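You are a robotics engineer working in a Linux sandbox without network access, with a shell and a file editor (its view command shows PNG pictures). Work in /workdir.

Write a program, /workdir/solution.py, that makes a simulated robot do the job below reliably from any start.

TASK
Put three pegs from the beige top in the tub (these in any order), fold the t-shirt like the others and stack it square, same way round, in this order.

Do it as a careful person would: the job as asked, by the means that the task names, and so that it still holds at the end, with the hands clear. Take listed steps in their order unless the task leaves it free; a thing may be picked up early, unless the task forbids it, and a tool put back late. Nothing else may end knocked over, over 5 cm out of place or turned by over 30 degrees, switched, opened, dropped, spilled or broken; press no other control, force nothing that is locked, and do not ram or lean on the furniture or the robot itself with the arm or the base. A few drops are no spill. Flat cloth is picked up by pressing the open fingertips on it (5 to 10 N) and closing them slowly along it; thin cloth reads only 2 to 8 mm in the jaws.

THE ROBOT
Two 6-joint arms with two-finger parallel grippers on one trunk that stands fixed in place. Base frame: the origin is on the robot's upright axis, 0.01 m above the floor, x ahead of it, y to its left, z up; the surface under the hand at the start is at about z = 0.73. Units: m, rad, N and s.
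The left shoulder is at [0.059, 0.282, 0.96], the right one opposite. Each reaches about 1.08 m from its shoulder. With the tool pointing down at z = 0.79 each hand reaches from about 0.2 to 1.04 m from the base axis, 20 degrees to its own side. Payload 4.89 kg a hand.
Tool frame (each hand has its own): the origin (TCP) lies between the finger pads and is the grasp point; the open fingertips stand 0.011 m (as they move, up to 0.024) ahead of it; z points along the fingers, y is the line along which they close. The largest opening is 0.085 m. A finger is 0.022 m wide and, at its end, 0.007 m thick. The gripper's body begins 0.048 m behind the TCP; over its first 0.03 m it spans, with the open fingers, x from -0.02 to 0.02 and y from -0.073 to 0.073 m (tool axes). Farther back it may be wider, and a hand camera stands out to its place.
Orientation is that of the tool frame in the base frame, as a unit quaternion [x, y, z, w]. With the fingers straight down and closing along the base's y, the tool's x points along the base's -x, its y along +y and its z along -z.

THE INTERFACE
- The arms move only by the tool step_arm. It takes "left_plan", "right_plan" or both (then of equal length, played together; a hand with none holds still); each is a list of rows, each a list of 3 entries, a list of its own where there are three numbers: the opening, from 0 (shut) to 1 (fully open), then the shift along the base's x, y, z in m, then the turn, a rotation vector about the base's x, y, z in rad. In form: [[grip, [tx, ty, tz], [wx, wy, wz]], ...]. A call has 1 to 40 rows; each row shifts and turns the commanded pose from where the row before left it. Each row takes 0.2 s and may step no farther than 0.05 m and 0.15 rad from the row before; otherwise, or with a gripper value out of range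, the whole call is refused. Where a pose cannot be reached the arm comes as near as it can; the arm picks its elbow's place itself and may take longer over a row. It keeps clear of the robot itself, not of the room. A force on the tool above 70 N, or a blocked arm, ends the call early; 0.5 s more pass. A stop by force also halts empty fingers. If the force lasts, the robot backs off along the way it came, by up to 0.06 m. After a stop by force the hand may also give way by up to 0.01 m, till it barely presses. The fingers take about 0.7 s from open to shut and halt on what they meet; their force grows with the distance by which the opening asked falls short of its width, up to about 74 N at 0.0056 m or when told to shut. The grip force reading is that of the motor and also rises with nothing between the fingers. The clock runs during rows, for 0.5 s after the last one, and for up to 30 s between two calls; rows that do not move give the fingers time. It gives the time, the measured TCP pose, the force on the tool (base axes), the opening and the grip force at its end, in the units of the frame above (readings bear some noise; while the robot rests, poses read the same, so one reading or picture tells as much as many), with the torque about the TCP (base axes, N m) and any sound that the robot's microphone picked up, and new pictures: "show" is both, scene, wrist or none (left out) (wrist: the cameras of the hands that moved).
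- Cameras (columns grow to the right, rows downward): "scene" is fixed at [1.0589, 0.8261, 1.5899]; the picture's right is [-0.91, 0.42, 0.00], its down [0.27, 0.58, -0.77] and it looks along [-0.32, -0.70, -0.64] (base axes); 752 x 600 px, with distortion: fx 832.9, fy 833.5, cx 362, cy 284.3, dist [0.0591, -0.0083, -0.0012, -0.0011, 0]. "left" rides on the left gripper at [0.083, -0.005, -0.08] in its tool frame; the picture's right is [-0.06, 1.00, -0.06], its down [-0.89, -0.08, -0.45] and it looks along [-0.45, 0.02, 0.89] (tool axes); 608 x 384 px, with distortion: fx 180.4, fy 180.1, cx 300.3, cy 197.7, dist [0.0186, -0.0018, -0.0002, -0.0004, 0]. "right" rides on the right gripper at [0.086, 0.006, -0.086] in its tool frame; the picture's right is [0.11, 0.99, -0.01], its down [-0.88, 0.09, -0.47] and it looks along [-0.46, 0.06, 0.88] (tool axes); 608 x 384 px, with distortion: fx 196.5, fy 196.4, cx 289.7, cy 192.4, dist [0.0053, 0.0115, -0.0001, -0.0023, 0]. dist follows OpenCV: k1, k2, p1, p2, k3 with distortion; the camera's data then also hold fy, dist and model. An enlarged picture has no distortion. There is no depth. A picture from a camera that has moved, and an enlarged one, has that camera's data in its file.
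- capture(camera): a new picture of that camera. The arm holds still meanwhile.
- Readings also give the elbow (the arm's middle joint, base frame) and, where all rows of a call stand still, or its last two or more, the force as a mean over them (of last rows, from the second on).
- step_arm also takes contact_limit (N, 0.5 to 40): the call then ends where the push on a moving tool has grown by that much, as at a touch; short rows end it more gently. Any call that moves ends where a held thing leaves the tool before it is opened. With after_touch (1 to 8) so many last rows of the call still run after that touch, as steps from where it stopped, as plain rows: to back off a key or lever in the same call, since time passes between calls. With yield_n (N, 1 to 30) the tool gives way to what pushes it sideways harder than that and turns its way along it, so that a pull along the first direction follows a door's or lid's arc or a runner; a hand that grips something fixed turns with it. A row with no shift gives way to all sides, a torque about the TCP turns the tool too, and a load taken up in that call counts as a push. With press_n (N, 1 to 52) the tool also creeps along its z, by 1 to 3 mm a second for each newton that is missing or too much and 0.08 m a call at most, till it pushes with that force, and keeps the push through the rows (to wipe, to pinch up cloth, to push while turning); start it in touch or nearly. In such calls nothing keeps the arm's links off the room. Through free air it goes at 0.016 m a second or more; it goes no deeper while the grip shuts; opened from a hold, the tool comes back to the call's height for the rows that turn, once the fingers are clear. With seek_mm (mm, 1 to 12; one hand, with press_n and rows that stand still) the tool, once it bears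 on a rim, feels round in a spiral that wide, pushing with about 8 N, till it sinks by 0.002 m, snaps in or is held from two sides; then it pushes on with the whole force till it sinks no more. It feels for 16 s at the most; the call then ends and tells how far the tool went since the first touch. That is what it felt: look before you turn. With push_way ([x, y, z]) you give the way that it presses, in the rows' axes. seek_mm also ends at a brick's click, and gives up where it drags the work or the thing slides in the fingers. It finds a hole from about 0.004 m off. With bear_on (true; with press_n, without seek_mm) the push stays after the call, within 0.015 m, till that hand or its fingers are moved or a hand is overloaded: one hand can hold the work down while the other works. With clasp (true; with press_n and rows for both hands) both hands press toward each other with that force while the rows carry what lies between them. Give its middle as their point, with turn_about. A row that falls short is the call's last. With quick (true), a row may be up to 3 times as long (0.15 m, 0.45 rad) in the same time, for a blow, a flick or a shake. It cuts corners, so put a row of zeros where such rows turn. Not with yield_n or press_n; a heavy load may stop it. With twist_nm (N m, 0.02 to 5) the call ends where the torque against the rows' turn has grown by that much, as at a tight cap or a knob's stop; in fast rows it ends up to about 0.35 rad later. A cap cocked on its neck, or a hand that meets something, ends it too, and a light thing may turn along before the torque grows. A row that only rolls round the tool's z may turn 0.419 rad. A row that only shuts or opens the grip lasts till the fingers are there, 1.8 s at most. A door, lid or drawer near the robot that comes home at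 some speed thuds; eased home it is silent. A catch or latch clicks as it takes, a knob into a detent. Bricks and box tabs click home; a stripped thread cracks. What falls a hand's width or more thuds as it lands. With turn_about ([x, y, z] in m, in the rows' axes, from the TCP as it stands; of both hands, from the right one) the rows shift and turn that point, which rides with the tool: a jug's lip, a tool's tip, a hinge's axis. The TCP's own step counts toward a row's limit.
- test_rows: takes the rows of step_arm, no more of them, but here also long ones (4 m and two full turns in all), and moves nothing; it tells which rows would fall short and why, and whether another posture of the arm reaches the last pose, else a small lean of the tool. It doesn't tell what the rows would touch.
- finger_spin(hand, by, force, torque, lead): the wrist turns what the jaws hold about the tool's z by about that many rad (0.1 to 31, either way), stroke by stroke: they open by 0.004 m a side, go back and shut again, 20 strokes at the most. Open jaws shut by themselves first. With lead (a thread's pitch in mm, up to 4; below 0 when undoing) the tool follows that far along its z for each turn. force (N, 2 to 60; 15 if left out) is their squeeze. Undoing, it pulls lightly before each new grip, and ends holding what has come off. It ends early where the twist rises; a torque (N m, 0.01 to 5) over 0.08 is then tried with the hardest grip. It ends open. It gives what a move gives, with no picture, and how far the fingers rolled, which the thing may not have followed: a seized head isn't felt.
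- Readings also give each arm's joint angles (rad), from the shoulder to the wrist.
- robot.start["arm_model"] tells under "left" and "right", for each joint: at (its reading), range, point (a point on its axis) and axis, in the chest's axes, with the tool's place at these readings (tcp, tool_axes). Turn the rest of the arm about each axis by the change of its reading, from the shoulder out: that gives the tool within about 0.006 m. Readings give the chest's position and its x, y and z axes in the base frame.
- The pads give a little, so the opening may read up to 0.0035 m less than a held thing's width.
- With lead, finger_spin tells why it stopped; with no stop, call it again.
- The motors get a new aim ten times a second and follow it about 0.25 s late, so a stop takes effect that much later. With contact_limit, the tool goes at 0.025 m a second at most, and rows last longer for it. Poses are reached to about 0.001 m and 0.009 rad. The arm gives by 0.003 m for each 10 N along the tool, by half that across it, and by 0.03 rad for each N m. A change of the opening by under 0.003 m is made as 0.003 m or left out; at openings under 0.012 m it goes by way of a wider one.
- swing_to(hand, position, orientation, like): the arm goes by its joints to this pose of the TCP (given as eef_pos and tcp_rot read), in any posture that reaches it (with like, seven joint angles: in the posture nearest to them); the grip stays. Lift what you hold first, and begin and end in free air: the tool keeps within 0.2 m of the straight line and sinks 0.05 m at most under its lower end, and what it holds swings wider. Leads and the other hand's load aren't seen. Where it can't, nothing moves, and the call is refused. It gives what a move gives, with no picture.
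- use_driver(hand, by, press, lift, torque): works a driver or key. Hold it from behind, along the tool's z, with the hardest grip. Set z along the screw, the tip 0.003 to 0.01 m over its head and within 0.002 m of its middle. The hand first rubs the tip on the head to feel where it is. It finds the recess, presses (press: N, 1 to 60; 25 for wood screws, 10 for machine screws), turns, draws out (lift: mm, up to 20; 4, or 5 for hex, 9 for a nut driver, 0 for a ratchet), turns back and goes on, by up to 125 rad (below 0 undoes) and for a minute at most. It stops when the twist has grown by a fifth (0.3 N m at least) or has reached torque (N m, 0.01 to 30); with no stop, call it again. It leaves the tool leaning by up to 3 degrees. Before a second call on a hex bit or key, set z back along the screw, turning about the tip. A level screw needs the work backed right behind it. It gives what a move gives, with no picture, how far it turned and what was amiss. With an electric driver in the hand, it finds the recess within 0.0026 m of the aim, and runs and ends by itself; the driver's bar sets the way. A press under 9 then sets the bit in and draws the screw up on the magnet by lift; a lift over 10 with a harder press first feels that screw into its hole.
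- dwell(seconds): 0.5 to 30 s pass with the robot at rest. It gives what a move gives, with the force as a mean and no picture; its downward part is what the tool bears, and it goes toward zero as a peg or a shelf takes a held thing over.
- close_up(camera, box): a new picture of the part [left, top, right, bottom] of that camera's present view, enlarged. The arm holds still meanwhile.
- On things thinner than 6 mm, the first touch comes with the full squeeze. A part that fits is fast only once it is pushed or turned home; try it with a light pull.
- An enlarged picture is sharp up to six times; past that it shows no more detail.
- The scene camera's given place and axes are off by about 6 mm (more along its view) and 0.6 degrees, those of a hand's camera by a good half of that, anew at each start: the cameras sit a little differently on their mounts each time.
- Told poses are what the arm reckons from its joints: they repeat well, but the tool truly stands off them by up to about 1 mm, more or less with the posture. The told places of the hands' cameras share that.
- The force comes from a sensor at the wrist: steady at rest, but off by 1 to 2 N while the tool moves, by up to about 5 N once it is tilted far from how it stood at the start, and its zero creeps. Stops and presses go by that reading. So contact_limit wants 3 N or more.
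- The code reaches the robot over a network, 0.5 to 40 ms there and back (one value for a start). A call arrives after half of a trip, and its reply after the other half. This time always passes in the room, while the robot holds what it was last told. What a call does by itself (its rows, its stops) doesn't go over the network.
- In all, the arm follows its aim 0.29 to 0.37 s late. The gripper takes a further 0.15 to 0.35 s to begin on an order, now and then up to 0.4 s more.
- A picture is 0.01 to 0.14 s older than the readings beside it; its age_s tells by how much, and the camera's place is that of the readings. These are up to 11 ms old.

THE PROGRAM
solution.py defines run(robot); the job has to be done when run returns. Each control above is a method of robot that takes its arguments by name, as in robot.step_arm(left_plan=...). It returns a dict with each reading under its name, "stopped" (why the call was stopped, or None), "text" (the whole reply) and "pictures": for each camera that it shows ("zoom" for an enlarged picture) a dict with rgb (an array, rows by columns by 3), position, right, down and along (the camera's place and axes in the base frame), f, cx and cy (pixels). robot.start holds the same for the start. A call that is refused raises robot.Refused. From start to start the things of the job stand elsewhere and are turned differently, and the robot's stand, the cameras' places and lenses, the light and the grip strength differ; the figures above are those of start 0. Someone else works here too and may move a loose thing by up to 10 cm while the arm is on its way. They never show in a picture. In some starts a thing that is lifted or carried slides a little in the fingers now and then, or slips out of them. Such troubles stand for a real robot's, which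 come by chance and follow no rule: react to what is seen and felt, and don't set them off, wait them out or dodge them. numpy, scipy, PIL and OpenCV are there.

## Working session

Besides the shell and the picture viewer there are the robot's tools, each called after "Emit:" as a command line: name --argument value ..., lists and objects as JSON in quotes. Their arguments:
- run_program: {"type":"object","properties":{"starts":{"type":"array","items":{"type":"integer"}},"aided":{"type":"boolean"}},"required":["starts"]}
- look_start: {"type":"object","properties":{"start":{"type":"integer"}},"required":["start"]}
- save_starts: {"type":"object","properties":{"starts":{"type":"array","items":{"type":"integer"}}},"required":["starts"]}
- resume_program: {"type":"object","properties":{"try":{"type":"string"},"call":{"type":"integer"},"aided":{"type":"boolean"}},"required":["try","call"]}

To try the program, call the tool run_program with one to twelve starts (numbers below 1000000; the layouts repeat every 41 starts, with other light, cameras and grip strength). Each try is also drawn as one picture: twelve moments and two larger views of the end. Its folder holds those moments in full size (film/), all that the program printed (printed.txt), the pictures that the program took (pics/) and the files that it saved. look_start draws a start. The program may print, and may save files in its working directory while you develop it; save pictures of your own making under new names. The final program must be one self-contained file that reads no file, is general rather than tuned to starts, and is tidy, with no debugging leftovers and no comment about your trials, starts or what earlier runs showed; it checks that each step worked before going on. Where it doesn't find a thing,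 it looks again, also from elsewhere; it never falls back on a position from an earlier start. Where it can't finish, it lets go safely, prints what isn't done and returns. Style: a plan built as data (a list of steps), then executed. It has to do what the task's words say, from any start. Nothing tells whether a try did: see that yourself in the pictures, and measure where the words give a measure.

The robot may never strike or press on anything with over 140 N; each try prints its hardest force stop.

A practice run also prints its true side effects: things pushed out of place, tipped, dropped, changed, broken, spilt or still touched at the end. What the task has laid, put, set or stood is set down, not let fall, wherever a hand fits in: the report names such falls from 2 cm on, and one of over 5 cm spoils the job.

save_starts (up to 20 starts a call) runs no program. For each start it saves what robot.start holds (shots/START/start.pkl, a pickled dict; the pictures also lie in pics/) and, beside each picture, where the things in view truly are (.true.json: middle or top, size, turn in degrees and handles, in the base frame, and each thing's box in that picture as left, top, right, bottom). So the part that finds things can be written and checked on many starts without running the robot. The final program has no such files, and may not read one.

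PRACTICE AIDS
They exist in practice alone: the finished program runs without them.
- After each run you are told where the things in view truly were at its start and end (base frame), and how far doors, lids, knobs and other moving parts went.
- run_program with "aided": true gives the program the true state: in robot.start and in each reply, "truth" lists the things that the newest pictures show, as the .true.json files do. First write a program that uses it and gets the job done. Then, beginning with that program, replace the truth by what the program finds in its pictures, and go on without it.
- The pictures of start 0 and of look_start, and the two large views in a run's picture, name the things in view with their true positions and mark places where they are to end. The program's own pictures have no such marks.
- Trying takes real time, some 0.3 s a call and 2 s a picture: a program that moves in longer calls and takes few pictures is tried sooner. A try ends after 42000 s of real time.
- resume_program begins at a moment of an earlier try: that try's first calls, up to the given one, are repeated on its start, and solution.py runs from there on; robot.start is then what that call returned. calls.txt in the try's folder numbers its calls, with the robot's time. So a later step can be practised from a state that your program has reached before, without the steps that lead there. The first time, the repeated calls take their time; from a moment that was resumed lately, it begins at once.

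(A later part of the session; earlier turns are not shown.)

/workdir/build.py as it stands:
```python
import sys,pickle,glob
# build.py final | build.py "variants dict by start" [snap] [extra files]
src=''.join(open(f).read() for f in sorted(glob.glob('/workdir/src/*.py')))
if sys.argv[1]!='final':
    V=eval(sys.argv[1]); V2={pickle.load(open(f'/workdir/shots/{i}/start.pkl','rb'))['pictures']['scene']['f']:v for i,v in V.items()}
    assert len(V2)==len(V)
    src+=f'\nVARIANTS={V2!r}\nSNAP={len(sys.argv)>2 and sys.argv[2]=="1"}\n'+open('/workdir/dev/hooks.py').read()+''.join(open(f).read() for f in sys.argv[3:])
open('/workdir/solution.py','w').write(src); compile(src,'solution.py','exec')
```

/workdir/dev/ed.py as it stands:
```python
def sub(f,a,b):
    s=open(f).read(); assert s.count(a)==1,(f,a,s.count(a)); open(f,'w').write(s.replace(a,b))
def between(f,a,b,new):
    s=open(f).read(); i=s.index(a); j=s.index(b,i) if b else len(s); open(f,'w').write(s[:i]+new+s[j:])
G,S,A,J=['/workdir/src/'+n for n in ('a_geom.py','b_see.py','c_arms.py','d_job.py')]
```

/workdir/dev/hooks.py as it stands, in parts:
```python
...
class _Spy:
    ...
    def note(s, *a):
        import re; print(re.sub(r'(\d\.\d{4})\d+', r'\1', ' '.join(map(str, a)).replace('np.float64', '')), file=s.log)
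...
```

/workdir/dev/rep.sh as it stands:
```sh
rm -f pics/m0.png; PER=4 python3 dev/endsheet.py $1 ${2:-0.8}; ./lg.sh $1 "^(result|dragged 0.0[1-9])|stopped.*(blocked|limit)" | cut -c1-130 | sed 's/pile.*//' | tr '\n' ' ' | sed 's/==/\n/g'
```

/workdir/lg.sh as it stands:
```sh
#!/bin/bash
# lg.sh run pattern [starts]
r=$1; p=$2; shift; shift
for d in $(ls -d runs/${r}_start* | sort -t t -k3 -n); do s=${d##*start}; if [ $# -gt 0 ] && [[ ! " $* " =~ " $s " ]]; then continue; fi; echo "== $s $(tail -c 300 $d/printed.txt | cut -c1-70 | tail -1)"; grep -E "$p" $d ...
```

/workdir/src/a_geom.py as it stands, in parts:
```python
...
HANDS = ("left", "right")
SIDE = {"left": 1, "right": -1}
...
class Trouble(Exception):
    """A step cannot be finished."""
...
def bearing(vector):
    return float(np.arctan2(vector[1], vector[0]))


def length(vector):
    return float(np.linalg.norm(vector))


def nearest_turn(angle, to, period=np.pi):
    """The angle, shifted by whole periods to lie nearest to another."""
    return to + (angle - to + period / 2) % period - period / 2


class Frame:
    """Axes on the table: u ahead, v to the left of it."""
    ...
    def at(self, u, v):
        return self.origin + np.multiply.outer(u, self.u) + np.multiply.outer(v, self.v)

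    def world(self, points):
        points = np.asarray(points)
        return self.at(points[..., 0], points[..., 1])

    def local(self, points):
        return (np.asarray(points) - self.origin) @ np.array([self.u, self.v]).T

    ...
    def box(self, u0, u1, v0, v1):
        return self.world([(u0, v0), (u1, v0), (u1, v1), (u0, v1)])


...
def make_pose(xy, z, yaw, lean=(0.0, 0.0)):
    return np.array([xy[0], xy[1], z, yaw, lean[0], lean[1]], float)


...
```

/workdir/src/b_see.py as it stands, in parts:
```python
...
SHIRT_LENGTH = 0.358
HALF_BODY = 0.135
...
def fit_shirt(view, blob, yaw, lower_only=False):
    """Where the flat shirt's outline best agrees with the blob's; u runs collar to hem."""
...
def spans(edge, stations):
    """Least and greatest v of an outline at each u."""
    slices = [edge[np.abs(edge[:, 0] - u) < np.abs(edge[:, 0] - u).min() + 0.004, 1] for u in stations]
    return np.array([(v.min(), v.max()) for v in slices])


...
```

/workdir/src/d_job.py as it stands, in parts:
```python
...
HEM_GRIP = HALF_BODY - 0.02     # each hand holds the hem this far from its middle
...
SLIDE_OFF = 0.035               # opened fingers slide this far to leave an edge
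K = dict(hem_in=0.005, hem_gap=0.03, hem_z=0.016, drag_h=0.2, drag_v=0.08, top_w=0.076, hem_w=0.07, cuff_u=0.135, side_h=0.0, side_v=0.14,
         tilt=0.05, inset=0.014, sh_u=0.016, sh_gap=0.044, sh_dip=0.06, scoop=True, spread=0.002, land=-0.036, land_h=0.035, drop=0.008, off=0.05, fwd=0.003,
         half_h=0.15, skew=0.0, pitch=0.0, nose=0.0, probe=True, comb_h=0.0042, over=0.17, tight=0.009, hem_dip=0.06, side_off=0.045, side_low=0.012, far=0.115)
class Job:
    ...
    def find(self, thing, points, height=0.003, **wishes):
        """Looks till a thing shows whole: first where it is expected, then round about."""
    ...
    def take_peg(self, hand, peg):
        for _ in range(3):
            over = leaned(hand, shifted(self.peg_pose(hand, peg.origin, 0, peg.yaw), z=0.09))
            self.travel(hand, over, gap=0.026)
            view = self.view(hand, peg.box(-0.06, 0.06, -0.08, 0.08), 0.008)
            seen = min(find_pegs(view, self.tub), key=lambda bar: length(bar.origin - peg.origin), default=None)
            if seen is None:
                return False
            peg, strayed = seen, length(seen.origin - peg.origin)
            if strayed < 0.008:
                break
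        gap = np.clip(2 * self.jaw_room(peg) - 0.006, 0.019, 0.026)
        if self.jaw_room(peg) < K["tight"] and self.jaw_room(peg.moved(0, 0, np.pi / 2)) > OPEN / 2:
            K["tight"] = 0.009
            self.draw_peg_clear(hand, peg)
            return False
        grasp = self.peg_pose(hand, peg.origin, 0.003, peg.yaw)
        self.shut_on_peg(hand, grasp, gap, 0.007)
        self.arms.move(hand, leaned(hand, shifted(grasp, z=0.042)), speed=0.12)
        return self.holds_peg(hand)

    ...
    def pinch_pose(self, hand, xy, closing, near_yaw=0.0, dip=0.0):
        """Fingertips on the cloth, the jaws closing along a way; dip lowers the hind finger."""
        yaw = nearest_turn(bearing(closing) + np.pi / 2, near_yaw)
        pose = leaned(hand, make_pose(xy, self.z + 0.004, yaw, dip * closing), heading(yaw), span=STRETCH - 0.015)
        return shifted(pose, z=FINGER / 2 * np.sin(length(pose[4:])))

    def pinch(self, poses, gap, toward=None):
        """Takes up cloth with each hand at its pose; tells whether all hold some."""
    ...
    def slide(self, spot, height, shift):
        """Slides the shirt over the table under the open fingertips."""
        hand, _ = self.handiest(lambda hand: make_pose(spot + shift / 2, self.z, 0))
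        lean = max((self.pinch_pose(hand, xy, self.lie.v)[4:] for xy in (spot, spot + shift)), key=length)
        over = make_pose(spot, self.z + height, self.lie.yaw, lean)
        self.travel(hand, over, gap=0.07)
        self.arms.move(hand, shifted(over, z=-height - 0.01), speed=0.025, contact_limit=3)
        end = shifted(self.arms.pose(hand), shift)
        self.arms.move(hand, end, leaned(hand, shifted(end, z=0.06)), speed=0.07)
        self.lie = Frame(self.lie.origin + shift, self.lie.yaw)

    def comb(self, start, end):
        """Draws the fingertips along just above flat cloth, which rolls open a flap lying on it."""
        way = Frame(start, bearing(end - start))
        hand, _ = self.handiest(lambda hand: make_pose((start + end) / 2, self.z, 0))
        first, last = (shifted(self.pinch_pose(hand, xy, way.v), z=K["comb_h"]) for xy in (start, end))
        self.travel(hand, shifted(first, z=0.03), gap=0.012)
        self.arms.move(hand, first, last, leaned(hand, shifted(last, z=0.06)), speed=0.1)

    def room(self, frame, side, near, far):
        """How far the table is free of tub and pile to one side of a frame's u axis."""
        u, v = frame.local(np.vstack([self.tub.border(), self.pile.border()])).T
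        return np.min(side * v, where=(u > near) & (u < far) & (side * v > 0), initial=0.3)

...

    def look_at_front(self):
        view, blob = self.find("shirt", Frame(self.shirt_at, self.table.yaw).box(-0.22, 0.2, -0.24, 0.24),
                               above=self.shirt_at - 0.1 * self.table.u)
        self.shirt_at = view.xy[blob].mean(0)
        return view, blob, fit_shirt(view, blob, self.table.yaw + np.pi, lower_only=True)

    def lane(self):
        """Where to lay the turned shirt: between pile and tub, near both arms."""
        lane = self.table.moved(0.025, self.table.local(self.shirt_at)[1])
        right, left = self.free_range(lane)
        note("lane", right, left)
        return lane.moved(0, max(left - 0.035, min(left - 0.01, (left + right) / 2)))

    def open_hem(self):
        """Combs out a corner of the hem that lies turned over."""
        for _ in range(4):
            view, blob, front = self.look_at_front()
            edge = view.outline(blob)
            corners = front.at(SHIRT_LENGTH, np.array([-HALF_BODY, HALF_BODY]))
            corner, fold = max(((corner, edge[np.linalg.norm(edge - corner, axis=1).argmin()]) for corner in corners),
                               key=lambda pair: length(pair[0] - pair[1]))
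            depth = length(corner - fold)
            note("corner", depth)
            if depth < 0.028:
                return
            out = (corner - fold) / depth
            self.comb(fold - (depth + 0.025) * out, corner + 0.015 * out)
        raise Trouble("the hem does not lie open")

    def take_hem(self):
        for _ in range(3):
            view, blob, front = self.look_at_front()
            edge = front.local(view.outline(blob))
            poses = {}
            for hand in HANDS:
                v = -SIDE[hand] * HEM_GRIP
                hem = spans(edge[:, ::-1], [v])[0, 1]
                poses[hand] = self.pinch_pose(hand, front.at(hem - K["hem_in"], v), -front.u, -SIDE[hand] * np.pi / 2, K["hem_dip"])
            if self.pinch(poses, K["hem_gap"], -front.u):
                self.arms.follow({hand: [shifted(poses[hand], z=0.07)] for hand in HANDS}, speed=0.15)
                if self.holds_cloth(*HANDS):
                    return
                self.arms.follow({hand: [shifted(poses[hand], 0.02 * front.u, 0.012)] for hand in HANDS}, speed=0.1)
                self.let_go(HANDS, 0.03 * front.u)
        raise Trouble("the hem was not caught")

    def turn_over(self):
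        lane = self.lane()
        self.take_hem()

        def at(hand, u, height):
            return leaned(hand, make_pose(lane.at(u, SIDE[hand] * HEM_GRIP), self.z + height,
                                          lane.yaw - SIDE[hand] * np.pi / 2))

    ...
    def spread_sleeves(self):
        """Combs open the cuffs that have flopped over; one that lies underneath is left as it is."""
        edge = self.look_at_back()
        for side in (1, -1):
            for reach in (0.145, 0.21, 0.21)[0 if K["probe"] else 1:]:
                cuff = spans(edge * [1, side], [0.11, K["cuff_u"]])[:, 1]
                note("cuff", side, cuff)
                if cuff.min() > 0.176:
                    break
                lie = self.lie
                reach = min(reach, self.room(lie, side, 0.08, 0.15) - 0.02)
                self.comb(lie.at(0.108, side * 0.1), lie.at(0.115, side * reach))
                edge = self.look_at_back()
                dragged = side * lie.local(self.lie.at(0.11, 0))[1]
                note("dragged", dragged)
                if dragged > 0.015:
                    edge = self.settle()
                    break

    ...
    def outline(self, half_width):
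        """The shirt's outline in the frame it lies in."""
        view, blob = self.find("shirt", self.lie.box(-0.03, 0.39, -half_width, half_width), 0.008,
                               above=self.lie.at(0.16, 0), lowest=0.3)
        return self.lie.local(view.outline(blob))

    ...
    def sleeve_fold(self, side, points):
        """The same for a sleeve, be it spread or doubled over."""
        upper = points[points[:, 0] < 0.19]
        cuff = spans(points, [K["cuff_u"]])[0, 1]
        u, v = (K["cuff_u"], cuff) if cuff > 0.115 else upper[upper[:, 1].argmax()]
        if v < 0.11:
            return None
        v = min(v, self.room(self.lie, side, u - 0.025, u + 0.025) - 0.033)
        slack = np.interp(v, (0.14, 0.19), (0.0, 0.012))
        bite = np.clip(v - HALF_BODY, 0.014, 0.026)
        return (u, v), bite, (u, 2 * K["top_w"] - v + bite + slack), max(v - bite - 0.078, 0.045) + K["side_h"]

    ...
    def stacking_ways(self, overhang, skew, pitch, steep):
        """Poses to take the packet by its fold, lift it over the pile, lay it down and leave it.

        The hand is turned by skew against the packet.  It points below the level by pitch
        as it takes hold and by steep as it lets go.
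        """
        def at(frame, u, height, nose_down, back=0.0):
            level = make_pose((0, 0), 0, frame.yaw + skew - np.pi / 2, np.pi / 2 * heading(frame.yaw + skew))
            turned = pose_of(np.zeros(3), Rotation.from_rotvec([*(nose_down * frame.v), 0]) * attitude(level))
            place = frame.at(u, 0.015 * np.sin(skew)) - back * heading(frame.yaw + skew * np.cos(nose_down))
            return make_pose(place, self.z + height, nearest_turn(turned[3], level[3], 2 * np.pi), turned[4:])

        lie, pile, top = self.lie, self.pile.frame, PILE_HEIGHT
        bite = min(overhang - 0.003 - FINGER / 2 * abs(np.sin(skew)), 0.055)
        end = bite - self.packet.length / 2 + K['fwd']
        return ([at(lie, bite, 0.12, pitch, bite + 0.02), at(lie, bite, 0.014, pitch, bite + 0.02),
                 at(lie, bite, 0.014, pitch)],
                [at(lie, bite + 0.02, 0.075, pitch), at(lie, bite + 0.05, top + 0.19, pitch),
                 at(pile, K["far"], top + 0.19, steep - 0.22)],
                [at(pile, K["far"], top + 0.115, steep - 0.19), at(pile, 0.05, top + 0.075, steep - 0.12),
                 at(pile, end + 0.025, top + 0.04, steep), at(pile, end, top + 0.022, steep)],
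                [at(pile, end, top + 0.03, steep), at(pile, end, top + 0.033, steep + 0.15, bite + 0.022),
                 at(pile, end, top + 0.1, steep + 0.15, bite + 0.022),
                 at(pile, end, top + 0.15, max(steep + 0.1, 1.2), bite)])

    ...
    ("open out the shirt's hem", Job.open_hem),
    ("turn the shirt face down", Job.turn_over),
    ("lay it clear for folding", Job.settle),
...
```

View /workdir/pics/m0.png

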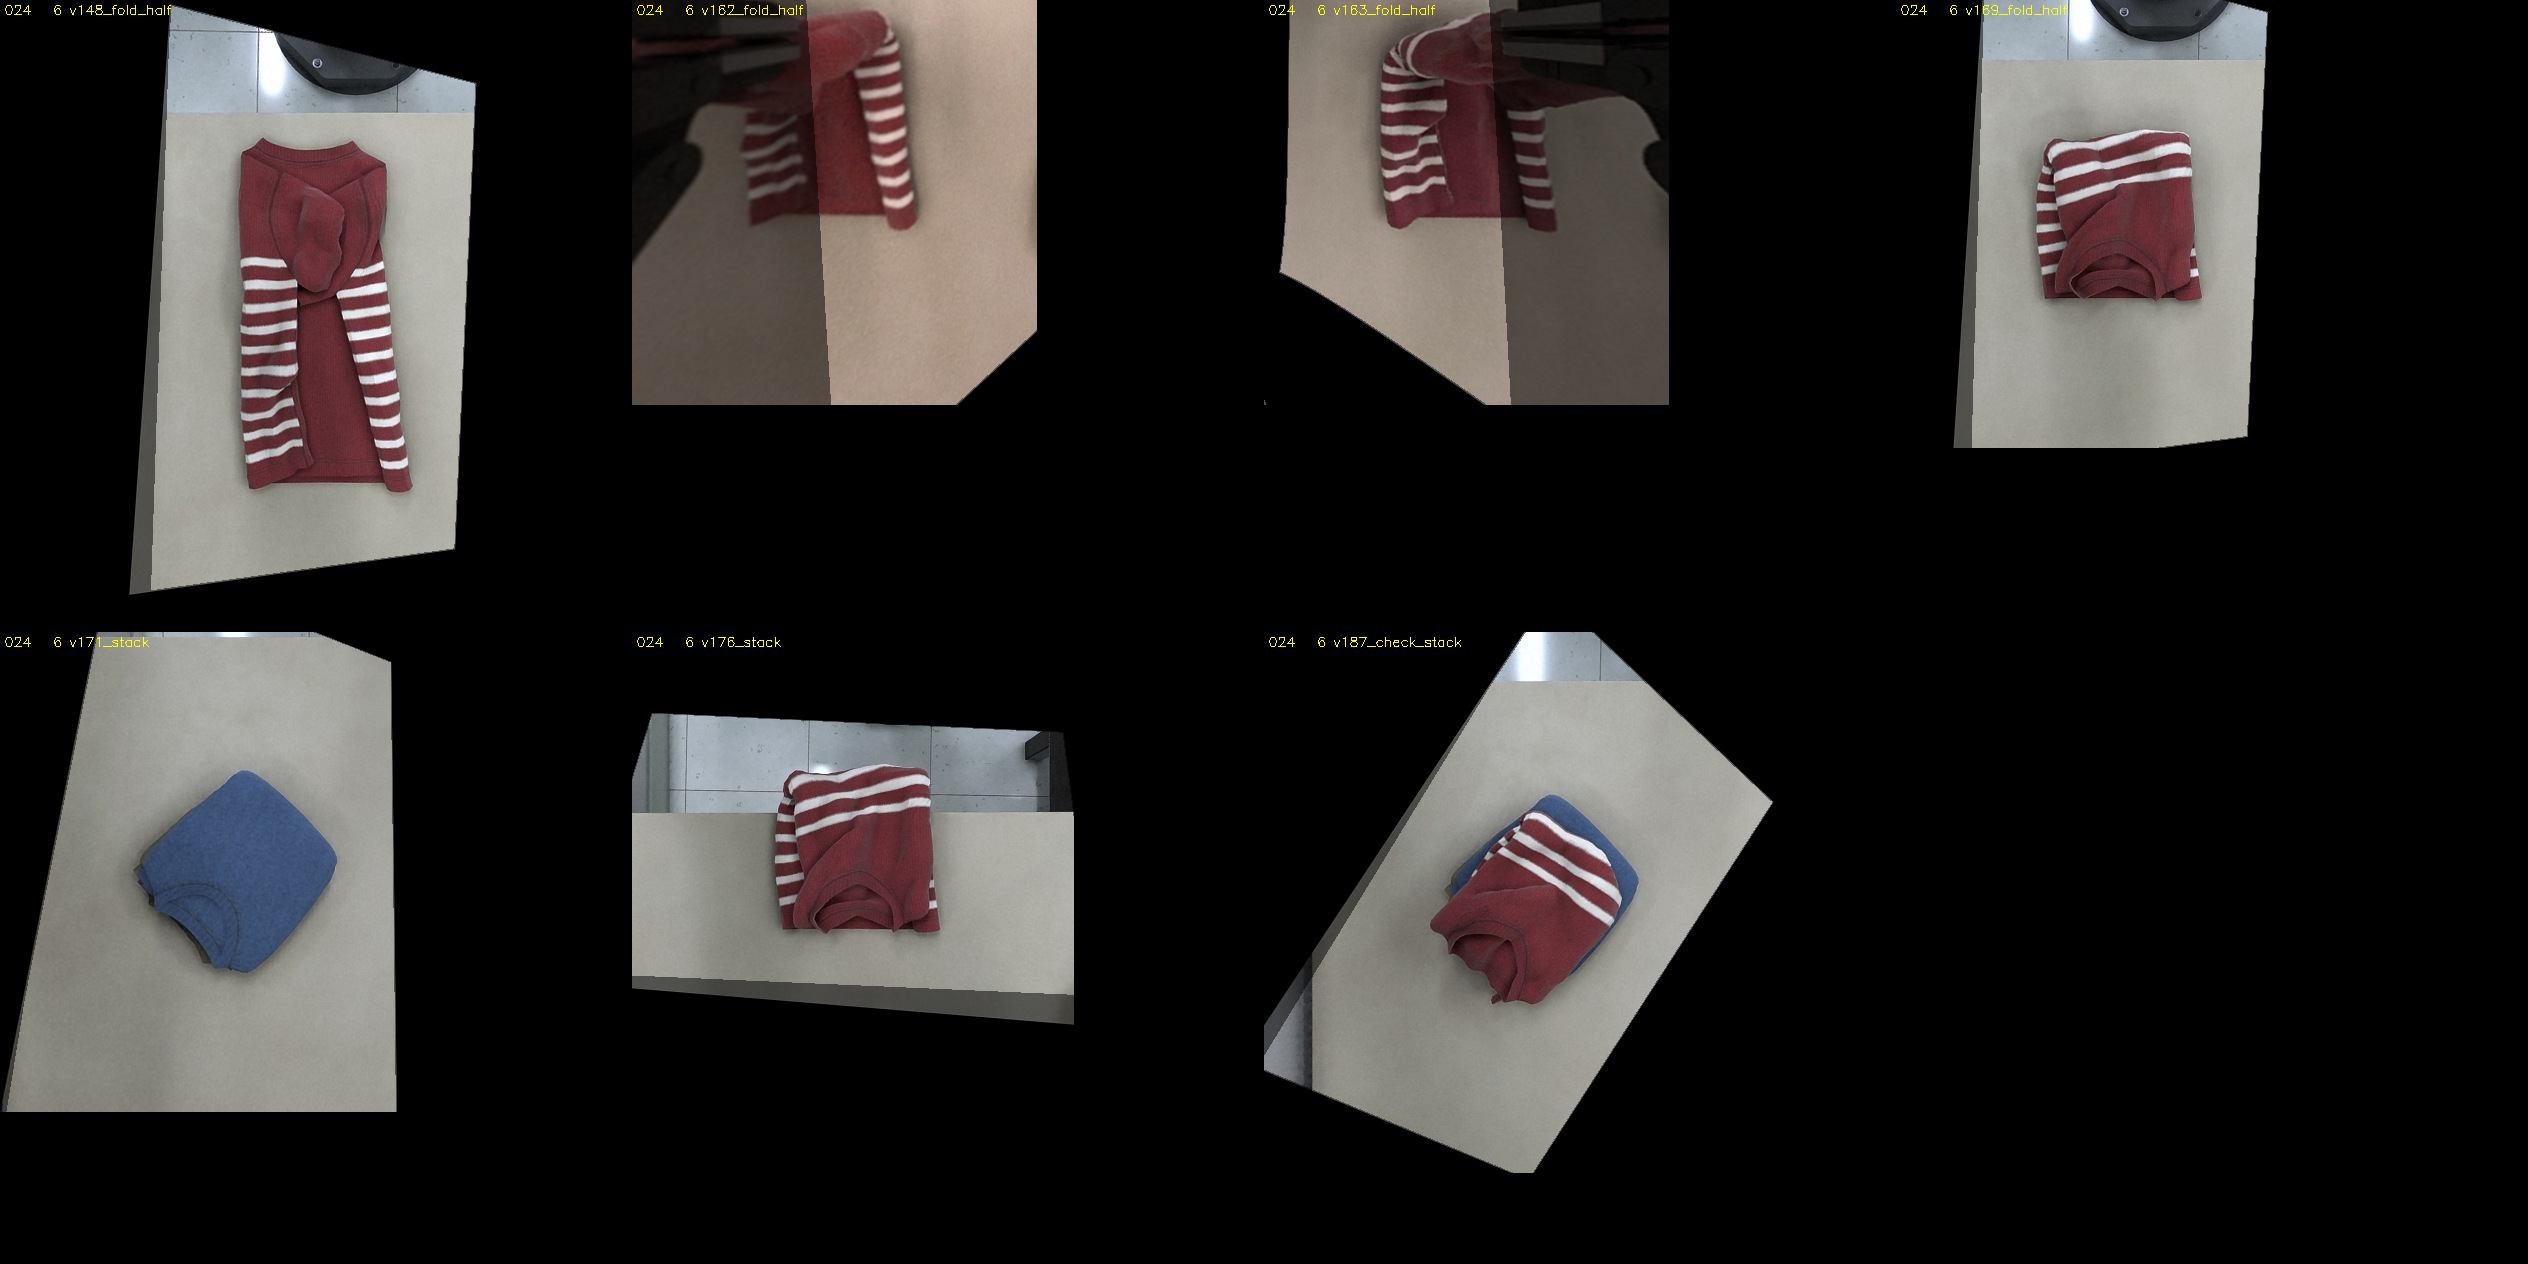

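```bash
cd /workdir && cp -r src old/src_024 && python3 - <<'E'
exec(open('dev/ed.py').read())
sub(J,'top_w=0.076, hem_w=0.07,','top_w=0.081, hem_w=0.076,')
sub(J,'''2 * K["top_w"] - v''','''2 * (K["top_w"] + 0.002 * side) - v''')
sub(J,'''            K["tight"] = 0.009\n''','')
sub(J,'''if cuff.min() > 0.176:''','''if (cuff > [0.193, 0.178]).all():''')
sub(J,'''over = make_pose(spot, self.z + height, self.lie.yaw, lean)''','''over = make_pose(spot, self.z + height, nearest_turn(self.lie.yaw, 0), lean)''')
between(J,'    def look_at_front(self):','    def lane(self):','''    def look_at_front(self):
        """Finds how the shirt lies face up and gives its outline."""
        view, blob = self.find("shirt", Frame(self.shirt_at, self.table.yaw).box(-0.22, 0.2, -0.24, 0.24),
                               above=self.shirt_at - 0.1 * self.table.u)
        self.shirt_at = view.xy[blob].mean(0)
        self.lie = fit_shirt(view, blob, self.table.yaw + np.pi, lower_only=True)
        return self.lie.local(view.outline(blob))

''')
between(J,'    def open_hem(self):','            if self.pinch(poses, K["hem_gap"]','''    def open_hem(self):
        """Combs out a corner of the hem that lies turned over."""
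        corners = np.array([(SHIRT_LENGTH, -HALF_BODY), (SHIRT_LENGTH, HALF_BODY)])
        for _ in range(4):
            edge = self.look_at_front()
            corner, fold = max(((corner, edge[np.linalg.norm(edge - corner, axis=1).argmin()]) for corner in corners),
                               key=lambda pair: length(pair[0] - pair[1]))
            depth = length(corner - fold)
            note("corner", depth)
            if depth < 0.028:
                return
            out = (corner - fold) / depth
            self.comb(fold - (depth + 0.025) * out, corner + 0.015 * out)
        raise Trouble("the hem does not lie open")

    def open_cuffs(self):
        """Combs out a cuff that lies turned over; a whole sleeve falls open as the shirt is lifted."""
        edge = self.look_at_front()
        for side, _ in product((1, -1), range(2)):
            folds = spans(edge * [1, side], [0.085, 0.11])[:, 1]
            note("front cuff", side, folds)
            if folds.min() > 0.142 and folds.max() < 0.193:
                reach = min(0.21, self.room(self.lie, side, 0.08, 0.15) - 0.02)
                self.comb((0.108, side * (2 * folds.min() - 0.235)), (0.115, side * reach))
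                edge = self.look_at_front()

    def take_hem(self):
        for _ in range(4):
            edge, front = self.look_at_front(), self.lie
            margin = self.table.local(front.world(edge))[:, 0].min()
            note("hem margin", margin)
            if margin < 0.012:
                self.slide(front.at(0.15, 0), 0.025, (0.03 - margin) * self.table.u)
                continue
            poses = {}
            for hand in HANDS:
                v = -SIDE[hand] * HEM_GRIP
                hem = spans(edge[:, ::-1], [v])[0, 1]
                poses[hand] = self.pinch_pose(hand, front.at(hem - K["hem_in"], v), -front.u, -SIDE[hand] * np.pi / 2, K["hem_dip"])
''')
sub(J,'''        way = Frame(start, bearing(end - start))
''','''        start, end = self.lie.world([start, end])
        way = Frame(start, bearing(end - start))
''')
sub(J,'''self.comb(lie.at(0.108, side * 0.1), lie.at(0.115, side * reach))''','''self.comb((0.108, side * 0.1), (0.115, side * reach))''')
sub(J,'''    ("turn the shirt face down"''','''    ("open out its cuffs", Job.open_cuffs),
    ("turn the shirt face down"''')
sub(J,'''[at(pile, K["far"], top + 0.115, steep - 0.19), at(pile, 0.05, top + 0.075, steep - 0.12),
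                 at(pile, end + 0.025, top + 0.04, steep), at(pile, end, top + 0.022, steep)],''','''[at(pile, K["far"], top + 0.12, steep - 0.19), at(pile, 0.06, top + 0.102, steep - 0.15),
                 at(pile, 0.01, top + 0.078, steep - 0.1), at(pile, end + 0.02, top + 0.046, steep),
                 at(pile, end, top + 0.022, steep)],''')
E
grep -h "^cuff" runs/024*/log.txt | tr '\n' ' '; python3 build.py "{}"
```

```text
cuff 1 [0.2094 0.1916] cuff -1 [0.2119   0.1945] cuff 1 [0.2112 0.1945] cuff -1 [0.1639 0.1575] cuff -1 [0.2146 0.1963] cuff 1 [0.1683  0.1576] cuff 1 [0.1822 0.1746 ] cuff 1 [0.2175 0.1992] cuff -1 [0.2004 0.1888] cuff 1 [0.1500 0.1484] cuff 1 [0.1710 0.1661] cuff 1 [0.2124 0.1927] cuff -1 [0.2127 0.1943] cuff 1 [0.2114 0.1946] cuff -1 [0.2161 0.2004] cuff 1 [0.1521 0.1492] cuff 1 [0.1731 0.1682] cuff -1 [0.1647 0.1574] cuff -1 [0.2170 0.1968 ] cuff 1 [0.2067 0.1903] cuff -1 [0.2098 0.1936] cuff 1 [0.2169 0.2001] cuff -1 [0.2096 0.1934] cuff 1 [0.1553 0.1464] cuff 1 [0.2061 0.1901] cuff -1 [0.1658 0.1568] cuff -1 [0.1827 0.1777] cuff 1 [0.1596 0.1523  ] cuff 1 [0.2095 0.1913] cuff -1 [0.1596 0.1520] cuff -1 [0.2116 0.1936] cuff 1 [0.1632 0.1548] cuff -1 [0.1528  0.1492] cuff -1 [0.1741 0.1710 ] cuff 1 [0.1619 0.1513 ] cuff 1 [0.2125  0.1953] cuff -1 [0.1626 0.1535] cuff -1 [0.2129  0.1944] 
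```

Emit:
run_program --starts '[8,16,6,1,3,0,10,11,12,13,47,49]' --aided true

```text
start 8: the program ran to its end; ended at 461 s after 223 calls; force stops 0; side effects: none; picture: runs/025_start8/film.png
truly, at the start (base frame, m): peg middle [0.672, 0.221, 0.755], turned -74.0 degrees; shirt tub top [0.817, 0.378, 0.754], turned -71.0 degrees; peg middle [0.714, 0.409, 0.755], turned -82.0 degrees; peg middle [0.744, 0.278, 0.755], turned -116.0 degrees; striped t-shirt middle [0.88, 0.078, 0.753], its own corners (two of the hem, then the upper outer ends) [[0.667, 0.154, 0.751], [0.749, -0.103, 0.754], [1.03, -0.089, 0.752], [0.866, 0.228, 0.779]], the middle of its top edge [1.031, 0.133, 0.751], 100% lying open; tub middle [0.817, 0.378, 0.766], turned -71.0 degrees
truly, at the end (base frame, m): peg middle [0.843, 0.382, 0.759], turned -73.0 degrees; shirt tub top [0.818, 0.378, 0.754], turned -71.0 degrees; peg middle [0.824, 0.376, 0.759], turned -72.0 degrees; peg middle [0.8, 0.369, 0.759], turned -72.0 degrees; striped t-shirt middle [0.868, -0.275, 0.802], its own corners (two of the hem, then the upper outer ends) [[0.87, -0.163, 0.787], [0.842, -0.187, 0.79], [0.967, -0.192, 0.769], [0.866, -0.302, 0.831]], the middle of its top edge [0.932, -0.31, 0.798], 32% lying open
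Stopped: the shirt does not lie square on the pile. Not done: make sure that it lies square.

start 16: the program ran to its end; ended at 342 s after 177 calls; force stops 0; side effects: none; picture: runs/025_start16/film.png
truly, at the start (base frame, m): peg middle [0.752, 0.281, 0.753], turned -72.0 degrees; shirt tub top [0.862, 0.243, 0.752], turned -76.0 degrees; peg middle [0.721, 0.102, 0.753], turned -88.0 degrees; peg middle [0.705, 0.239, 0.753], turned -77.0 degrees; striped t-shirt middle [0.866, -0.06, 0.751], its own corners (two of the hem, then the upper outer ends) [[0.664, 0.039, 0.749], [0.712, -0.226, 0.751], [0.937, -0.198, 0.781], [0.917, 0.16, 0.75]], the middle of its top edge [1.025, -0.034, 0.749], 100% lying open; tub middle [0.862, 0.243, 0.763], turned -76.0 degrees
truly, at the end (base frame, m): peg middle [0.886, 0.247, 0.757], turned -76.0 degrees; shirt tub top [0.862, 0.243, 0.752], turned -76.0 degrees; peg middle [0.868, 0.242, 0.757], turned -74.0 degrees; peg middle [0.842, 0.236, 0.757], turned -76.0 degrees; striped t-shirt middle [0.835, -0.405, 0.801], its own corners (two of the hem, then the upper outer ends) [[0.824, -0.31, 0.804], [0.897, -0.349, 0.799], [0.859, -0.371, 0.796], [0.891, -0.42, 0.801]], the middle of its top edge [0.856, -0.322, 0.793], 27% lying open

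start 6: the program ran to its end; ended at 404 s after 195 calls; force stops 0; side effects: none; picture: runs/025_start6/film.png
truly, at the start (base frame, m): peg middle [0.786, 0.18, 0.74], turned -99.0 degrees; shirt tub top [0.86, 0.147, 0.739], turned -97.0 degrees; peg middle [0.758, 0.024, 0.74], turned -95.0 degrees; peg middle [0.674, 0.127, 0.74], turned -61.0 degrees; striped t-shirt middle [0.849, -0.147, 0.738], its own corners (two of the hem, then the upper outer ends) [[0.657, -0.03, 0.737], [0.682, -0.298, 0.739], [0.962, -0.338, 0.738], [0.923, 0.061, 0.737]], the middle of its top edge [1.0, -0.123, 0.737], 100% lying open; tub middle [0.86, 0.147, 0.751], turned -97.0 degrees; folded blue t-shirt middle [0.88, -0.487, 0.764]; folded green t-shirt middle [0.88, -0.495, 0.745]
truly, at the end (base frame, m): peg middle [0.889, 0.142, 0.744], turned -96.0 degrees; shirt tub top [0.864, 0.146, 0.739], turned -97.0 degrees; peg middle [0.865, 0.145, 0.744], turned -97.0 degrees; peg middle [0.843, 0.148, 0.744], turned -97.0 degrees; striped t-shirt middle [0.876, -0.483, 0.789], its own corners (two of the hem, then the upper outer ends) [[0.929, -0.528, 0.79], [0.909, -0.525, 0.788], [0.873, -0.528, 0.786], [0.849, -0.522, 0.79]], the middle of its top edge [0.941, -0.545, 0.784], 25% lying open

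start 1: the program ran to its end; ended at 366 s after 177 calls; force stops 0; side effects: none; picture: runs/025_start1/film.png
truly, at the start (base frame, m): peg middle [0.682, 0.183, 0.748], turned -42.0 degrees; shirt tub top [0.828, 0.361, 0.747], turned -75.0 degrees; peg middle [0.771, 0.233, 0.748], turned -76.0 degrees; peg middle [0.699, 0.381, 0.748], turned -93.0 degrees; striped t-shirt middle [0.891, 0.082, 0.747], its own corners (two of the hem, then the upper outer ends) [[0.677, 0.133, 0.745], [0.783, -0.115, 0.747], [1.058, -0.053, 0.745], [0.909, 0.291, 0.745]], the middle of its top edge [1.016, 0.164, 0.745], 97% lying open; tub middle [0.828, 0.361, 0.758], turned -75.0 degrees; folded blue t-shirt middle [0.857, -0.198, 0.772]; folded green t-shirt middle [0.864, -0.202, 0.753]
truly, at the end (base frame, m): peg middle [0.854, 0.368, 0.752], turned -74.0 degrees; shirt tub top [0.828, 0.361, 0.747], turned -75.0 degrees; peg middle [0.833, 0.362, 0.752], turned -75.0 degrees; peg middle [0.809, 0.355, 0.752], turned -74.0 degrees; striped t-shirt middle [0.85, -0.198, 0.795], its own corners (two of the hem, then the upper outer ends) [[0.902, -0.186, 0.795], [0.898, -0.192, 0.793], [0.913, -0.198, 0.793], [0.882, -0.235, 0.8]], the middle of its top edge [0.937, -0.171, 0.785], 29% lying open

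start 3: the program ran to its end; ended at 310 s after 164 calls; force stops 0; side effects: none; picture: runs/025_start3/film.png
truly, at the start (base frame, m): peg middle [0.805, 0.069, 0.738], turned -79.0 degrees; shirt tub top [0.87, 0.18, 0.737], turned -91.0 degrees; peg middle [0.769, 0.222, 0.738], turned -72.0 degrees; peg middle [0.749, 0.043, 0.738], turned -133.0 degrees; striped t-shirt middle [0.901, -0.111, 0.737], its own corners (two of the hem, then the upper outer ends) [[0.702, -0.01, 0.736], [0.749, -0.275, 0.737], [1.031, -0.28, 0.735], [0.961, 0.096, 0.736]], the middle of its top edge [1.056, -0.104, 0.735], 99% lying open; folded blue t-shirt middle [0.827, -0.432, 0.763]; folded green t-shirt middle [0.833, -0.438, 0.743]; tub middle [0.87, 0.18, 0.748], turned -91.0 degrees
truly, at the end (base frame, m): peg middle [0.895, 0.18, 0.742], turned -90.0 degrees; shirt tub top [0.87, 0.18, 0.737], turned -91.0 degrees; peg middle [0.874, 0.177, 0.742], turned -90.0 degrees; peg middle [0.85, 0.179, 0.742], turned -90.0 degrees; striped t-shirt middle [0.815, -0.431, 0.786], its own corners (two of the hem, then the upper outer ends) [[0.89, -0.417, 0.786], [0.883, -0.443, 0.79], [0.869, -0.427, 0.781], [0.829, -0.482, 0.786]], the middle of its top edge [0.899, -0.425, 0.785], 27% lying open

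start 0: the program ran to its end; ended at 361 s after 180 calls; force stops 0; side effects: none; picture: runs/025_start0/film.png
truly, at the start (base frame, m): peg middle [0.776, 0.042, 0.735], turned -116.0 degrees; shirt tub top [0.884, 0.151, 0.734], turned -90.0 degrees; peg middle [0.737, 0.162, 0.735], turned -94.0 degrees; peg middle [0.778, 0.177, 0.735], turned -81.0 degrees; striped t-shirt middle [0.854, -0.139, 0.734], its own corners (two of the hem, then the upper outer ends) [[0.663, -0.027, 0.732], [0.698, -0.294, 0.734], [0.979, -0.327, 0.733], [0.835, -0.015, 0.744]], the middle of its top edge [1.008, -0.107, 0.732], 96% lying open; folded blue t-shirt middle [0.847, -0.453, 0.759]; folded green t-shirt middle [0.85, -0.46, 0.74]; tub middle [0.884, 0.151, 0.746], turned -90.0 degrees
truly, at the end (base frame, m): peg middle [0.908, 0.151, 0.739], turned -90.0 degrees; shirt tub top [0.884, 0.151, 0.734], turned -90.0 degrees; peg middle [0.889, 0.151, 0.739], turned -90.0 degrees; peg middle [0.864, 0.153, 0.739], turned -90.0 degrees; striped t-shirt middle [0.835, -0.449, 0.783], its own corners (two of the hem, then the upper outer ends) [[0.913, -0.452, 0.783], [0.894, -0.497, 0.779], [0.857, -0.465, 0.777], [0.828, -0.492, 0.785]], the middle of its top edge [0.915, -0.488, 0.775], 29% lying open

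start 10: the program ran to its end; ended at 360 s after 183 calls; force stops 0; side effects: none; picture: runs/025_start10/film.png
truly, at the start (base frame, m): peg middle [0.801, 0.039, 0.75], turned -108.0 degrees; shirt tub top [0.868, 0.174, 0.75], turned -89.0 degrees; peg middle [0.767, 0.197, 0.75], turned -81.0 degrees; peg middle [0.742, 0.03, 0.75], turned -131.0 degrees; striped t-shirt middle [0.865, -0.137, 0.748], its own corners (two of the hem, then the upper outer ends) [[0.668, -0.029, 0.748], [0.709, -0.295, 0.748], [0.966, -0.33, 0.752], [0.927, 0.082, 0.748]], the middle of its top edge [1.022, -0.118, 0.747], 100% lying open; folded blue t-shirt middle [0.769, -0.393, 0.775]; folded green t-shirt middle [0.774, -0.4, 0.755]; tub middle [0.868, 0.174, 0.762], turned -89.0 degrees
truly, at the end (base frame, m): peg middle [0.892, 0.173, 0.754], turned -88.0 degrees; shirt tub top [0.868, 0.174, 0.75], turned -89.0 degrees; peg middle [0.87, 0.173, 0.754], turned -88.0 degrees; peg middle [0.846, 0.172, 0.754], turned -88.0 degrees; striped t-shirt middle [0.769, -0.389, 0.802], its own corners (two of the hem, then the upper outer ends) [[0.853, -0.363, 0.796], [0.85, -0.43, 0.797], [0.792, -0.399, 0.79], [0.797, -0.37, 0.798]], the middle of its top edge [0.847, -0.408, 0.796], 25% lying open; folded blue t-shirt middle [0.767, -0.393, 0.774]; folded green t-shirt middle [0.773, -0.4, 0.755]

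start 11: the program ran to its end; ended at 331 s after 172 calls; force stops 0; side effects: none; picture: runs/025_start11/film.png
truly, at the start (base frame, m): peg middle [0.734, 0.114, 0.748], turned -103.0 degrees; shirt tub top [0.901, 0.085, 0.747], turned -87.0 degrees; peg middle [0.759, -0.045, 0.748], turned -139.0 degrees; peg middle [0.773, 0.147, 0.748], turned -57.0 degrees; striped t-shirt middle [0.848, -0.224, 0.747], its own corners (two of the hem, then the upper outer ends) [[0.674, -0.08, 0.745], [0.672, -0.349, 0.746], [0.942, -0.424, 0.746], [0.833, -0.16, 0.76]], the middle of its top edge [1.013, -0.215, 0.745], 93% lying open; tub middle [0.901, 0.085, 0.758], turned -87.0 degrees; folded blue t-shirt middle [0.84, -0.575, 0.772]; folded green t-shirt middle [0.838, -0.583, 0.753]
truly, at the end (base frame, m): peg middle [0.926, 0.086, 0.752], turned -87.0 degrees; shirt tub top [0.901, 0.085, 0.747], turned -87.0 degrees; peg middle [0.906, 0.083, 0.752], turned -88.0 degrees; peg middle [0.88, 0.083, 0.752], turned -87.0 degrees; striped t-shirt middle [0.834, -0.563, 0.796], its own corners (two of the hem, then the upper outer ends) [[0.899, -0.603, 0.791], [0.871, -0.617, 0.796], [0.869, -0.583, 0.79], [0.809, -0.607, 0.797]], the middle of its top edge [0.873, -0.645, 0.786], 29% lying open

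start 12: the program ran to its end; ended at 494 s after 217 calls; force stops 0; side effects: none; picture: runs/025_start12/film.png
truly, at the start (base frame, m): peg middle [0.766, 0.044, 0.743], turned -117.0 degrees; shirt tub top [0.885, 0.097, 0.742], turned -99.0 degrees; peg middle [0.7, 0.09, 0.743], turned -59.0 degrees; peg middle [0.784, 0.133, 0.743], turned -73.0 degrees; striped t-shirt middle [0.836, -0.2, 0.74], its own corners (two of the hem, then the upper outer ends) [[0.653, -0.065, 0.74], [0.654, -0.335, 0.743], [0.924, -0.409, 0.741], [0.923, 0.009, 0.741]], the middle of its top edge [0.997, -0.2, 0.74], 100% lying open; folded blue t-shirt middle [0.813, -0.547, 0.767]; folded green t-shirt middle [0.819, -0.552, 0.747]; tub middle [0.885, 0.097, 0.753], turned -99.0 degrees
truly, at the end (base frame, m): peg middle [0.911, 0.094, 0.747], turned -100.0 degrees; shirt tub top [0.885, 0.097, 0.742], turned -99.0 degrees; peg middle [0.891, 0.096, 0.747], turned -100.0 degrees; peg middle [0.865, 0.1, 0.747], turned -100.0 degrees; striped t-shirt middle [0.809, -0.55, 0.792], its own corners (two of the hem, then the upper outer ends) [[0.879, -0.516, 0.795], [0.887, -0.548, 0.789], [0.85, -0.549, 0.783], [0.825, -0.597, 0.793]], the middle of its top edge [0.893, -0.541, 0.789], 26% lying open

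start 13: the program ran to its end; ended at 345 s after 182 calls; force stops 0; side effects: none; picture: runs/025_start13/film.png
truly, at the start (base frame, m): peg middle [0.743, 0.136, 0.742], turned -85.0 degrees; shirt tub top [0.875, 0.042, 0.741], turned -90.0 degrees; peg middle [0.761, -0.017, 0.742], turned -129.0 degrees; peg middle [0.786, 0.084, 0.742], turned -75.0 degrees; striped t-shirt middle [0.818, -0.247, 0.741], its own corners (two of the hem, then the upper outer ends) [[0.645, -0.099, 0.739], [0.632, -0.368, 0.741], [0.899, -0.454, 0.74], [0.893, -0.163, 0.758]], the middle of its top edge [0.978, -0.248, 0.739], 98% lying open; folded blue t-shirt middle [0.707, -0.494, 0.767]
truly, at the end (base frame, m): peg middle [0.9, 0.044, 0.746], turned -90.0 degrees; shirt tub top [0.875, 0.042, 0.741], turned -90.0 degrees; peg middle [0.876, 0.041, 0.746], turned -90.0 degrees; peg middle [0.854, 0.043, 0.746], turned -90.0 degrees; striped t-shirt middle [0.698, -0.495, 0.791], its own corners (two of the hem, then the upper outer ends) [[0.774, -0.487, 0.795], [0.771, -0.509, 0.788], [0.729, -0.525, 0.786], [0.689, -0.547, 0.79]], the middle of its top edge [0.783, -0.5, 0.79], 25% lying open; folded blue t-shirt middle [0.706, -0.494, 0.766]

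start 47: the program ran to its end; ended at 387 s after 204 calls; force stops 0; side effects: none; picture: runs/025_start47/film.png
truly, at the start (base frame, m): peg middle [0.786, 0.18, 0.74], turned -99.0 degrees; shirt tub top [0.86, 0.147, 0.739], turned -97.0 degrees; peg middle [0.758, 0.024, 0.74], turned -95.0 degrees; peg middle [0.674, 0.127, 0.74], turned -61.0 degrees; striped t-shirt middle [0.849, -0.147, 0.738], its own corners (two of the hem, then the upper outer ends) [[0.657, -0.03, 0.737], [0.682, -0.298, 0.739], [0.962, -0.338, 0.738], [0.923, 0.061, 0.737]], the middle of its top edge [1.0, -0.123, 0.737], 100% lying open; folded blue t-shirt middle [0.88, -0.487, 0.764]; folded green t-shirt middle [0.88, -0.495, 0.745]
truly, at the end (base frame, m): peg middle [0.886, 0.145, 0.744], turned -96.0 degrees; shirt tub top [0.86, 0.147, 0.739], turned -97.0 degrees; peg middle [0.865, 0.145, 0.744], turned -96.0 degrees; peg middle [0.84, 0.149, 0.744], turned -96.0 degrees; striped t-shirt middle [0.876, -0.484, 0.788], its own corners (two of the hem, then the upper outer ends) [[0.951, -0.51, 0.789], [0.917, -0.542, 0.786], [0.926, -0.467, 0.787], [0.847, -0.515, 0.787]], the middle of its top edge [0.94, -0.544, 0.782], 26% lying open

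start 49: the program ran to its end; ended at 367 s after 189 calls; force stops 0; side effects: none; picture: runs/025_start49/film.png
truly, at the start (base frame, m): peg middle [0.672, 0.221, 0.755], turned -74.0 degrees; shirt tub top [0.817, 0.378, 0.754], turned -71.0 degrees; peg middle [0.714, 0.409, 0.755], turned -82.0 degrees; peg middle [0.744, 0.278, 0.755], turned -116.0 degrees; striped t-shirt middle [0.88, 0.078, 0.753], its own corners (two of the hem, then the upper outer ends) [[0.667, 0.154, 0.751], [0.749, -0.103, 0.754], [1.03, -0.089, 0.752], [0.866, 0.228, 0.779]], the middle of its top edge [1.031, 0.133, 0.751], 100% lying open; tub middle [0.817, 0.378, 0.766], turned -71.0 degrees
truly, at the end (base frame, m): peg middle [0.843, 0.382, 0.759], turned -72.0 degrees; shirt tub top [0.818, 0.378, 0.754], turned -71.0 degrees; peg middle [0.824, 0.376, 0.759], turned -72.0 degrees; peg middle [0.8, 0.368, 0.759], turned -71.0 degrees; striped t-shirt middle [0.877, -0.284, 0.802], its own corners (two of the hem, then the upper outer ends) [[0.883, -0.189, 0.803], [0.922, -0.237, 0.804], [0.925, -0.257, 0.8], [0.924, -0.298, 0.803]], the middle of its top edge [0.917, -0.207, 0.802], 27% lying open
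```

```bash
cd /workdir && bash dev/rep.sh 025 0.75; echo; ./lg.sh 025 "cuff|dragged|margin|strip" 8 12 16 49 | cut -c1-110
```

```text
 0  result [0.191 0.156] [15.  8.  8.  1.] -0.04  
 1  result [0.187 0.153] [7. 8. 3. 3.] -0.03  
 3  result [0.185 0.15 ] [13.  3.  5.  5.] -0.02  
 6  result [0.175 0.14 ] [ 1.  4. -6.  1.] -0.05  
 8 Stopped: the shirt does not lie square on the  result [0.219 0.149] [32. 16.  8. 17.] -0.17  
 10  result [0.183 0.145] [ 2. 15. -2.  4.] 0.1  
 11  result [0.19  0.152] [14.  6.  3.  1.] 0.0  
 12  result [0.18  0.145] [ 1. 10.  2. -4.] 0.0  
 13  result [0.172 0.145] [-6.  7.  4. -6.] 0.0  
 16  result [0.183 0.148] [13.  0.  2.  2.] 0.01  
 47  dragged 0.0371 result [0.18  0.139] [ 5.  9. -3. -3.] 0.04  
 49  result [0.187 0.149] [13.  1.  4. -2.] -0.04  
== 8 Stopped: the shirt does not lie square on the pile. Not done: make sur
[91] open_cuffs/look_at_front/find/look | r [0.7593, -0.001, 1.2222] g0.0851 0.0 
   view v092_open_cuffs right [0.702 0.059 1.305]
front cuff 1 [0.2075 0.2079]
front cuff 1 [0.2075 0.2079]
front cuff -1 [0.1523 0.1528]
[93] open_cuffs/comb | r [0.5003, -0.4003, 1.083] g0.0851 0.1 
[94] open_cuffs/comb | l [0.9252, 0.1706, 0.8105] g0.012 0.0 
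[95] open_cuffs/comb | l [0.8758, 0.3003, 0.8401] g0.012 0.1 
[96] open_cuffs/look_at_front/find/look | l [0.4992, 0.4595, 1.0832] g0.012 0.0 
[97] open_cuffs/look_at_front/find/look | r [0.7588, -0.0021, 1.2228] g0.0851 0.1 
   view v098_open_cuffs right [0.702 0.059 1.305]
front cuff -1 [0.1850 0.1967]
hem margin 0.0237
settle margin -0.0087 -0.0186 0.0371
settle margin 0.0156 -0.0155 0.0399
cuff 1 [0.1664 0.1602]
dragged 0.0001
cuff 1 [0.2128 0.1933]
cuff -1 [0.1502 0.1466]
dragged 9.6953e-05
cuff -1 [0.1729 0.1674]
dragged -7.0908e-05
cuff -1 [0.2125 0.1944 ]
strip sleeve_fold [[-110, 69], [-203, 81], [-129, 69], [-131, 83], [-131, 92]]
strip sleeve_fold [[-73, 72], [-73, 87], [-68, 72], [-95, 84], [-116, 91]]
strip hem_fold [[-74, 62], [-76, 87], [-75, 71], [-71, 85], [-52, 95]]
== 12 
[101] open_cuffs/look_at_front/find/look | l [0.6668, -0.069, 1.1939] g0.0188 0.0 
   view v102_open_cuffs left [ 0.664 -0.134  1.299]
front cuff 1 [0.2091 0.2113]
front cuff 1 [0.2091 0.2113]
front cuff -1 [0.2099 0.2106]
front cuff -1 [0.2099 0.2106]
hem margin 0.0283
settle margin 0.0059 -0.0819 0.0280
settle margin 0.0216 -0.0819 0.0293
cuff 1 [0.1526 0.1492]
dragged 0.0031
cuff 1 [0.1707 0.1665]
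dragged -0.0011
cuff 1 [0.2119 0.1935]
cuff -1 [0.1714 0.1691]
dragged -5.4352e-05
cuff -1 [0.2155 0.1975]
strip sleeve_fold [[-111, 71], [-213, 75], [-131, 72], [-132, 92], [-129, 128]]
strip hem_fold [[-111, 71], [-212, 75], [-130, 75], [-131, 77], [-129, 72]]
strip sleeve_fold [[-66, 72], [-71, 76], [-69, 75], [-96, 77], [-114, 72]]
strip hem_fold [[-68, 70], [-73, 75], [-71, 74], [-73, 78], [-73, 75]]
== 16 
[89] open_cuffs/look_at_front/find/look | r [0.7708, -0.1007, 1.1973] g0.0852 0.0 
   view v090_open_cuffs right [ 0.68  -0.104  1.266]
front cuff 1 [0.1633 0.1683]
[91] open_cuffs/comb | r [0.9518, -0.1572, 0.8085] g0.0124 0.1 
[92] open_cuffs/comb | r [0.9633, -0.2748, 0.8091] g0.0124 0.0 
[93] open_cuffs/look_at_front/find/look | r [0.7699, -0.1002, 1.1964] g0.0124 0.0 
   view v094_open_cuffs right [ 0.679 -0.104  1.265]
front cuff 1 [0.2100 0.2140]
front cuff -1 [0.2073 0.2104]
front cuff -1 [0.2073 0.2104]
hem margin 0.0264
settle margin 0.0182 0.0031 0.0316
settle margin 0.0167 -0.0104 0.0183
cuff 1 [0.2154   0.1984]
cuff -1 [0.2106 0.1923]
strip sleeve_fold [[-115, 74], [-198, 75], [-127, 72], [-128, 79], [-126, 117]]
strip hem_fold [[-116, 73], [-199, 75], [-128, 76], [-129, 77], [-127, 76]]
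strip sleeve_fold [[-79, 67], [-78, 70], [-74, 72], [-76, 76], [-73, 73]]
== 49 
[89] open_cuffs/look_at_front/find/look | l [0.7181, 0.0769, 1.2405] g0.0192 0.1 
   view v090_open_cuffs left [0.619 0.072 1.304]
front cuff 1 [0.2085 0.2091]
front cuff 1 [0.2085 0.2091]
front cuff -1 [0.1507 0.1510]
[91] open_cuffs/comb | l [0.9271, 0.1661, 0.8115] g0.012 0.0 
[92] open_cuffs/comb | l [0.8781, 0.2994, 0.8404] g0.012 0.1 
[93] open_cuffs/look_at_front/find/look | l [0.7172, 0.0757, 1.2409] g0.012 0.1 
   view v094_open_cuffs left [0.617 0.071 1.305]
front cuff -1 [0.1840 0.1885]
[95] open_cuffs/comb | l [0.8761, 0.296, 0.8112] g0.012 0.1 
[96] open_cuffs/comb | l [0.859, 0.312, 0.8406] g0.012 0.1 
[97] open_cuffs/look_at_front/find/look | l [0.7083, 0.1665, 1.2439] g0.012 0.0 
   view v098_open_cuffs left [0.609 0.188 1.306]
hem margin 0.0195
settle margin 0.0017 -0.0260 0.0303
settle margin 0.0209 -0.0266 0.0296
cuff 1 [0.2125  0.1919]
cuff -1 [0.2109 0.1937]
strip sleeve_fold [[-125, 74], [-208, 76], [-130, 72], [-132, 79], [-131, 81]]
strip sleeve_fold [[-79, 66], [-78, 69], [-72, 68], [-85, 75], [-121, 76]]
strip hem_fold [[-78, 67], [-77, 70], [-75, 72], [-72, 76], [-69, 77]]
```

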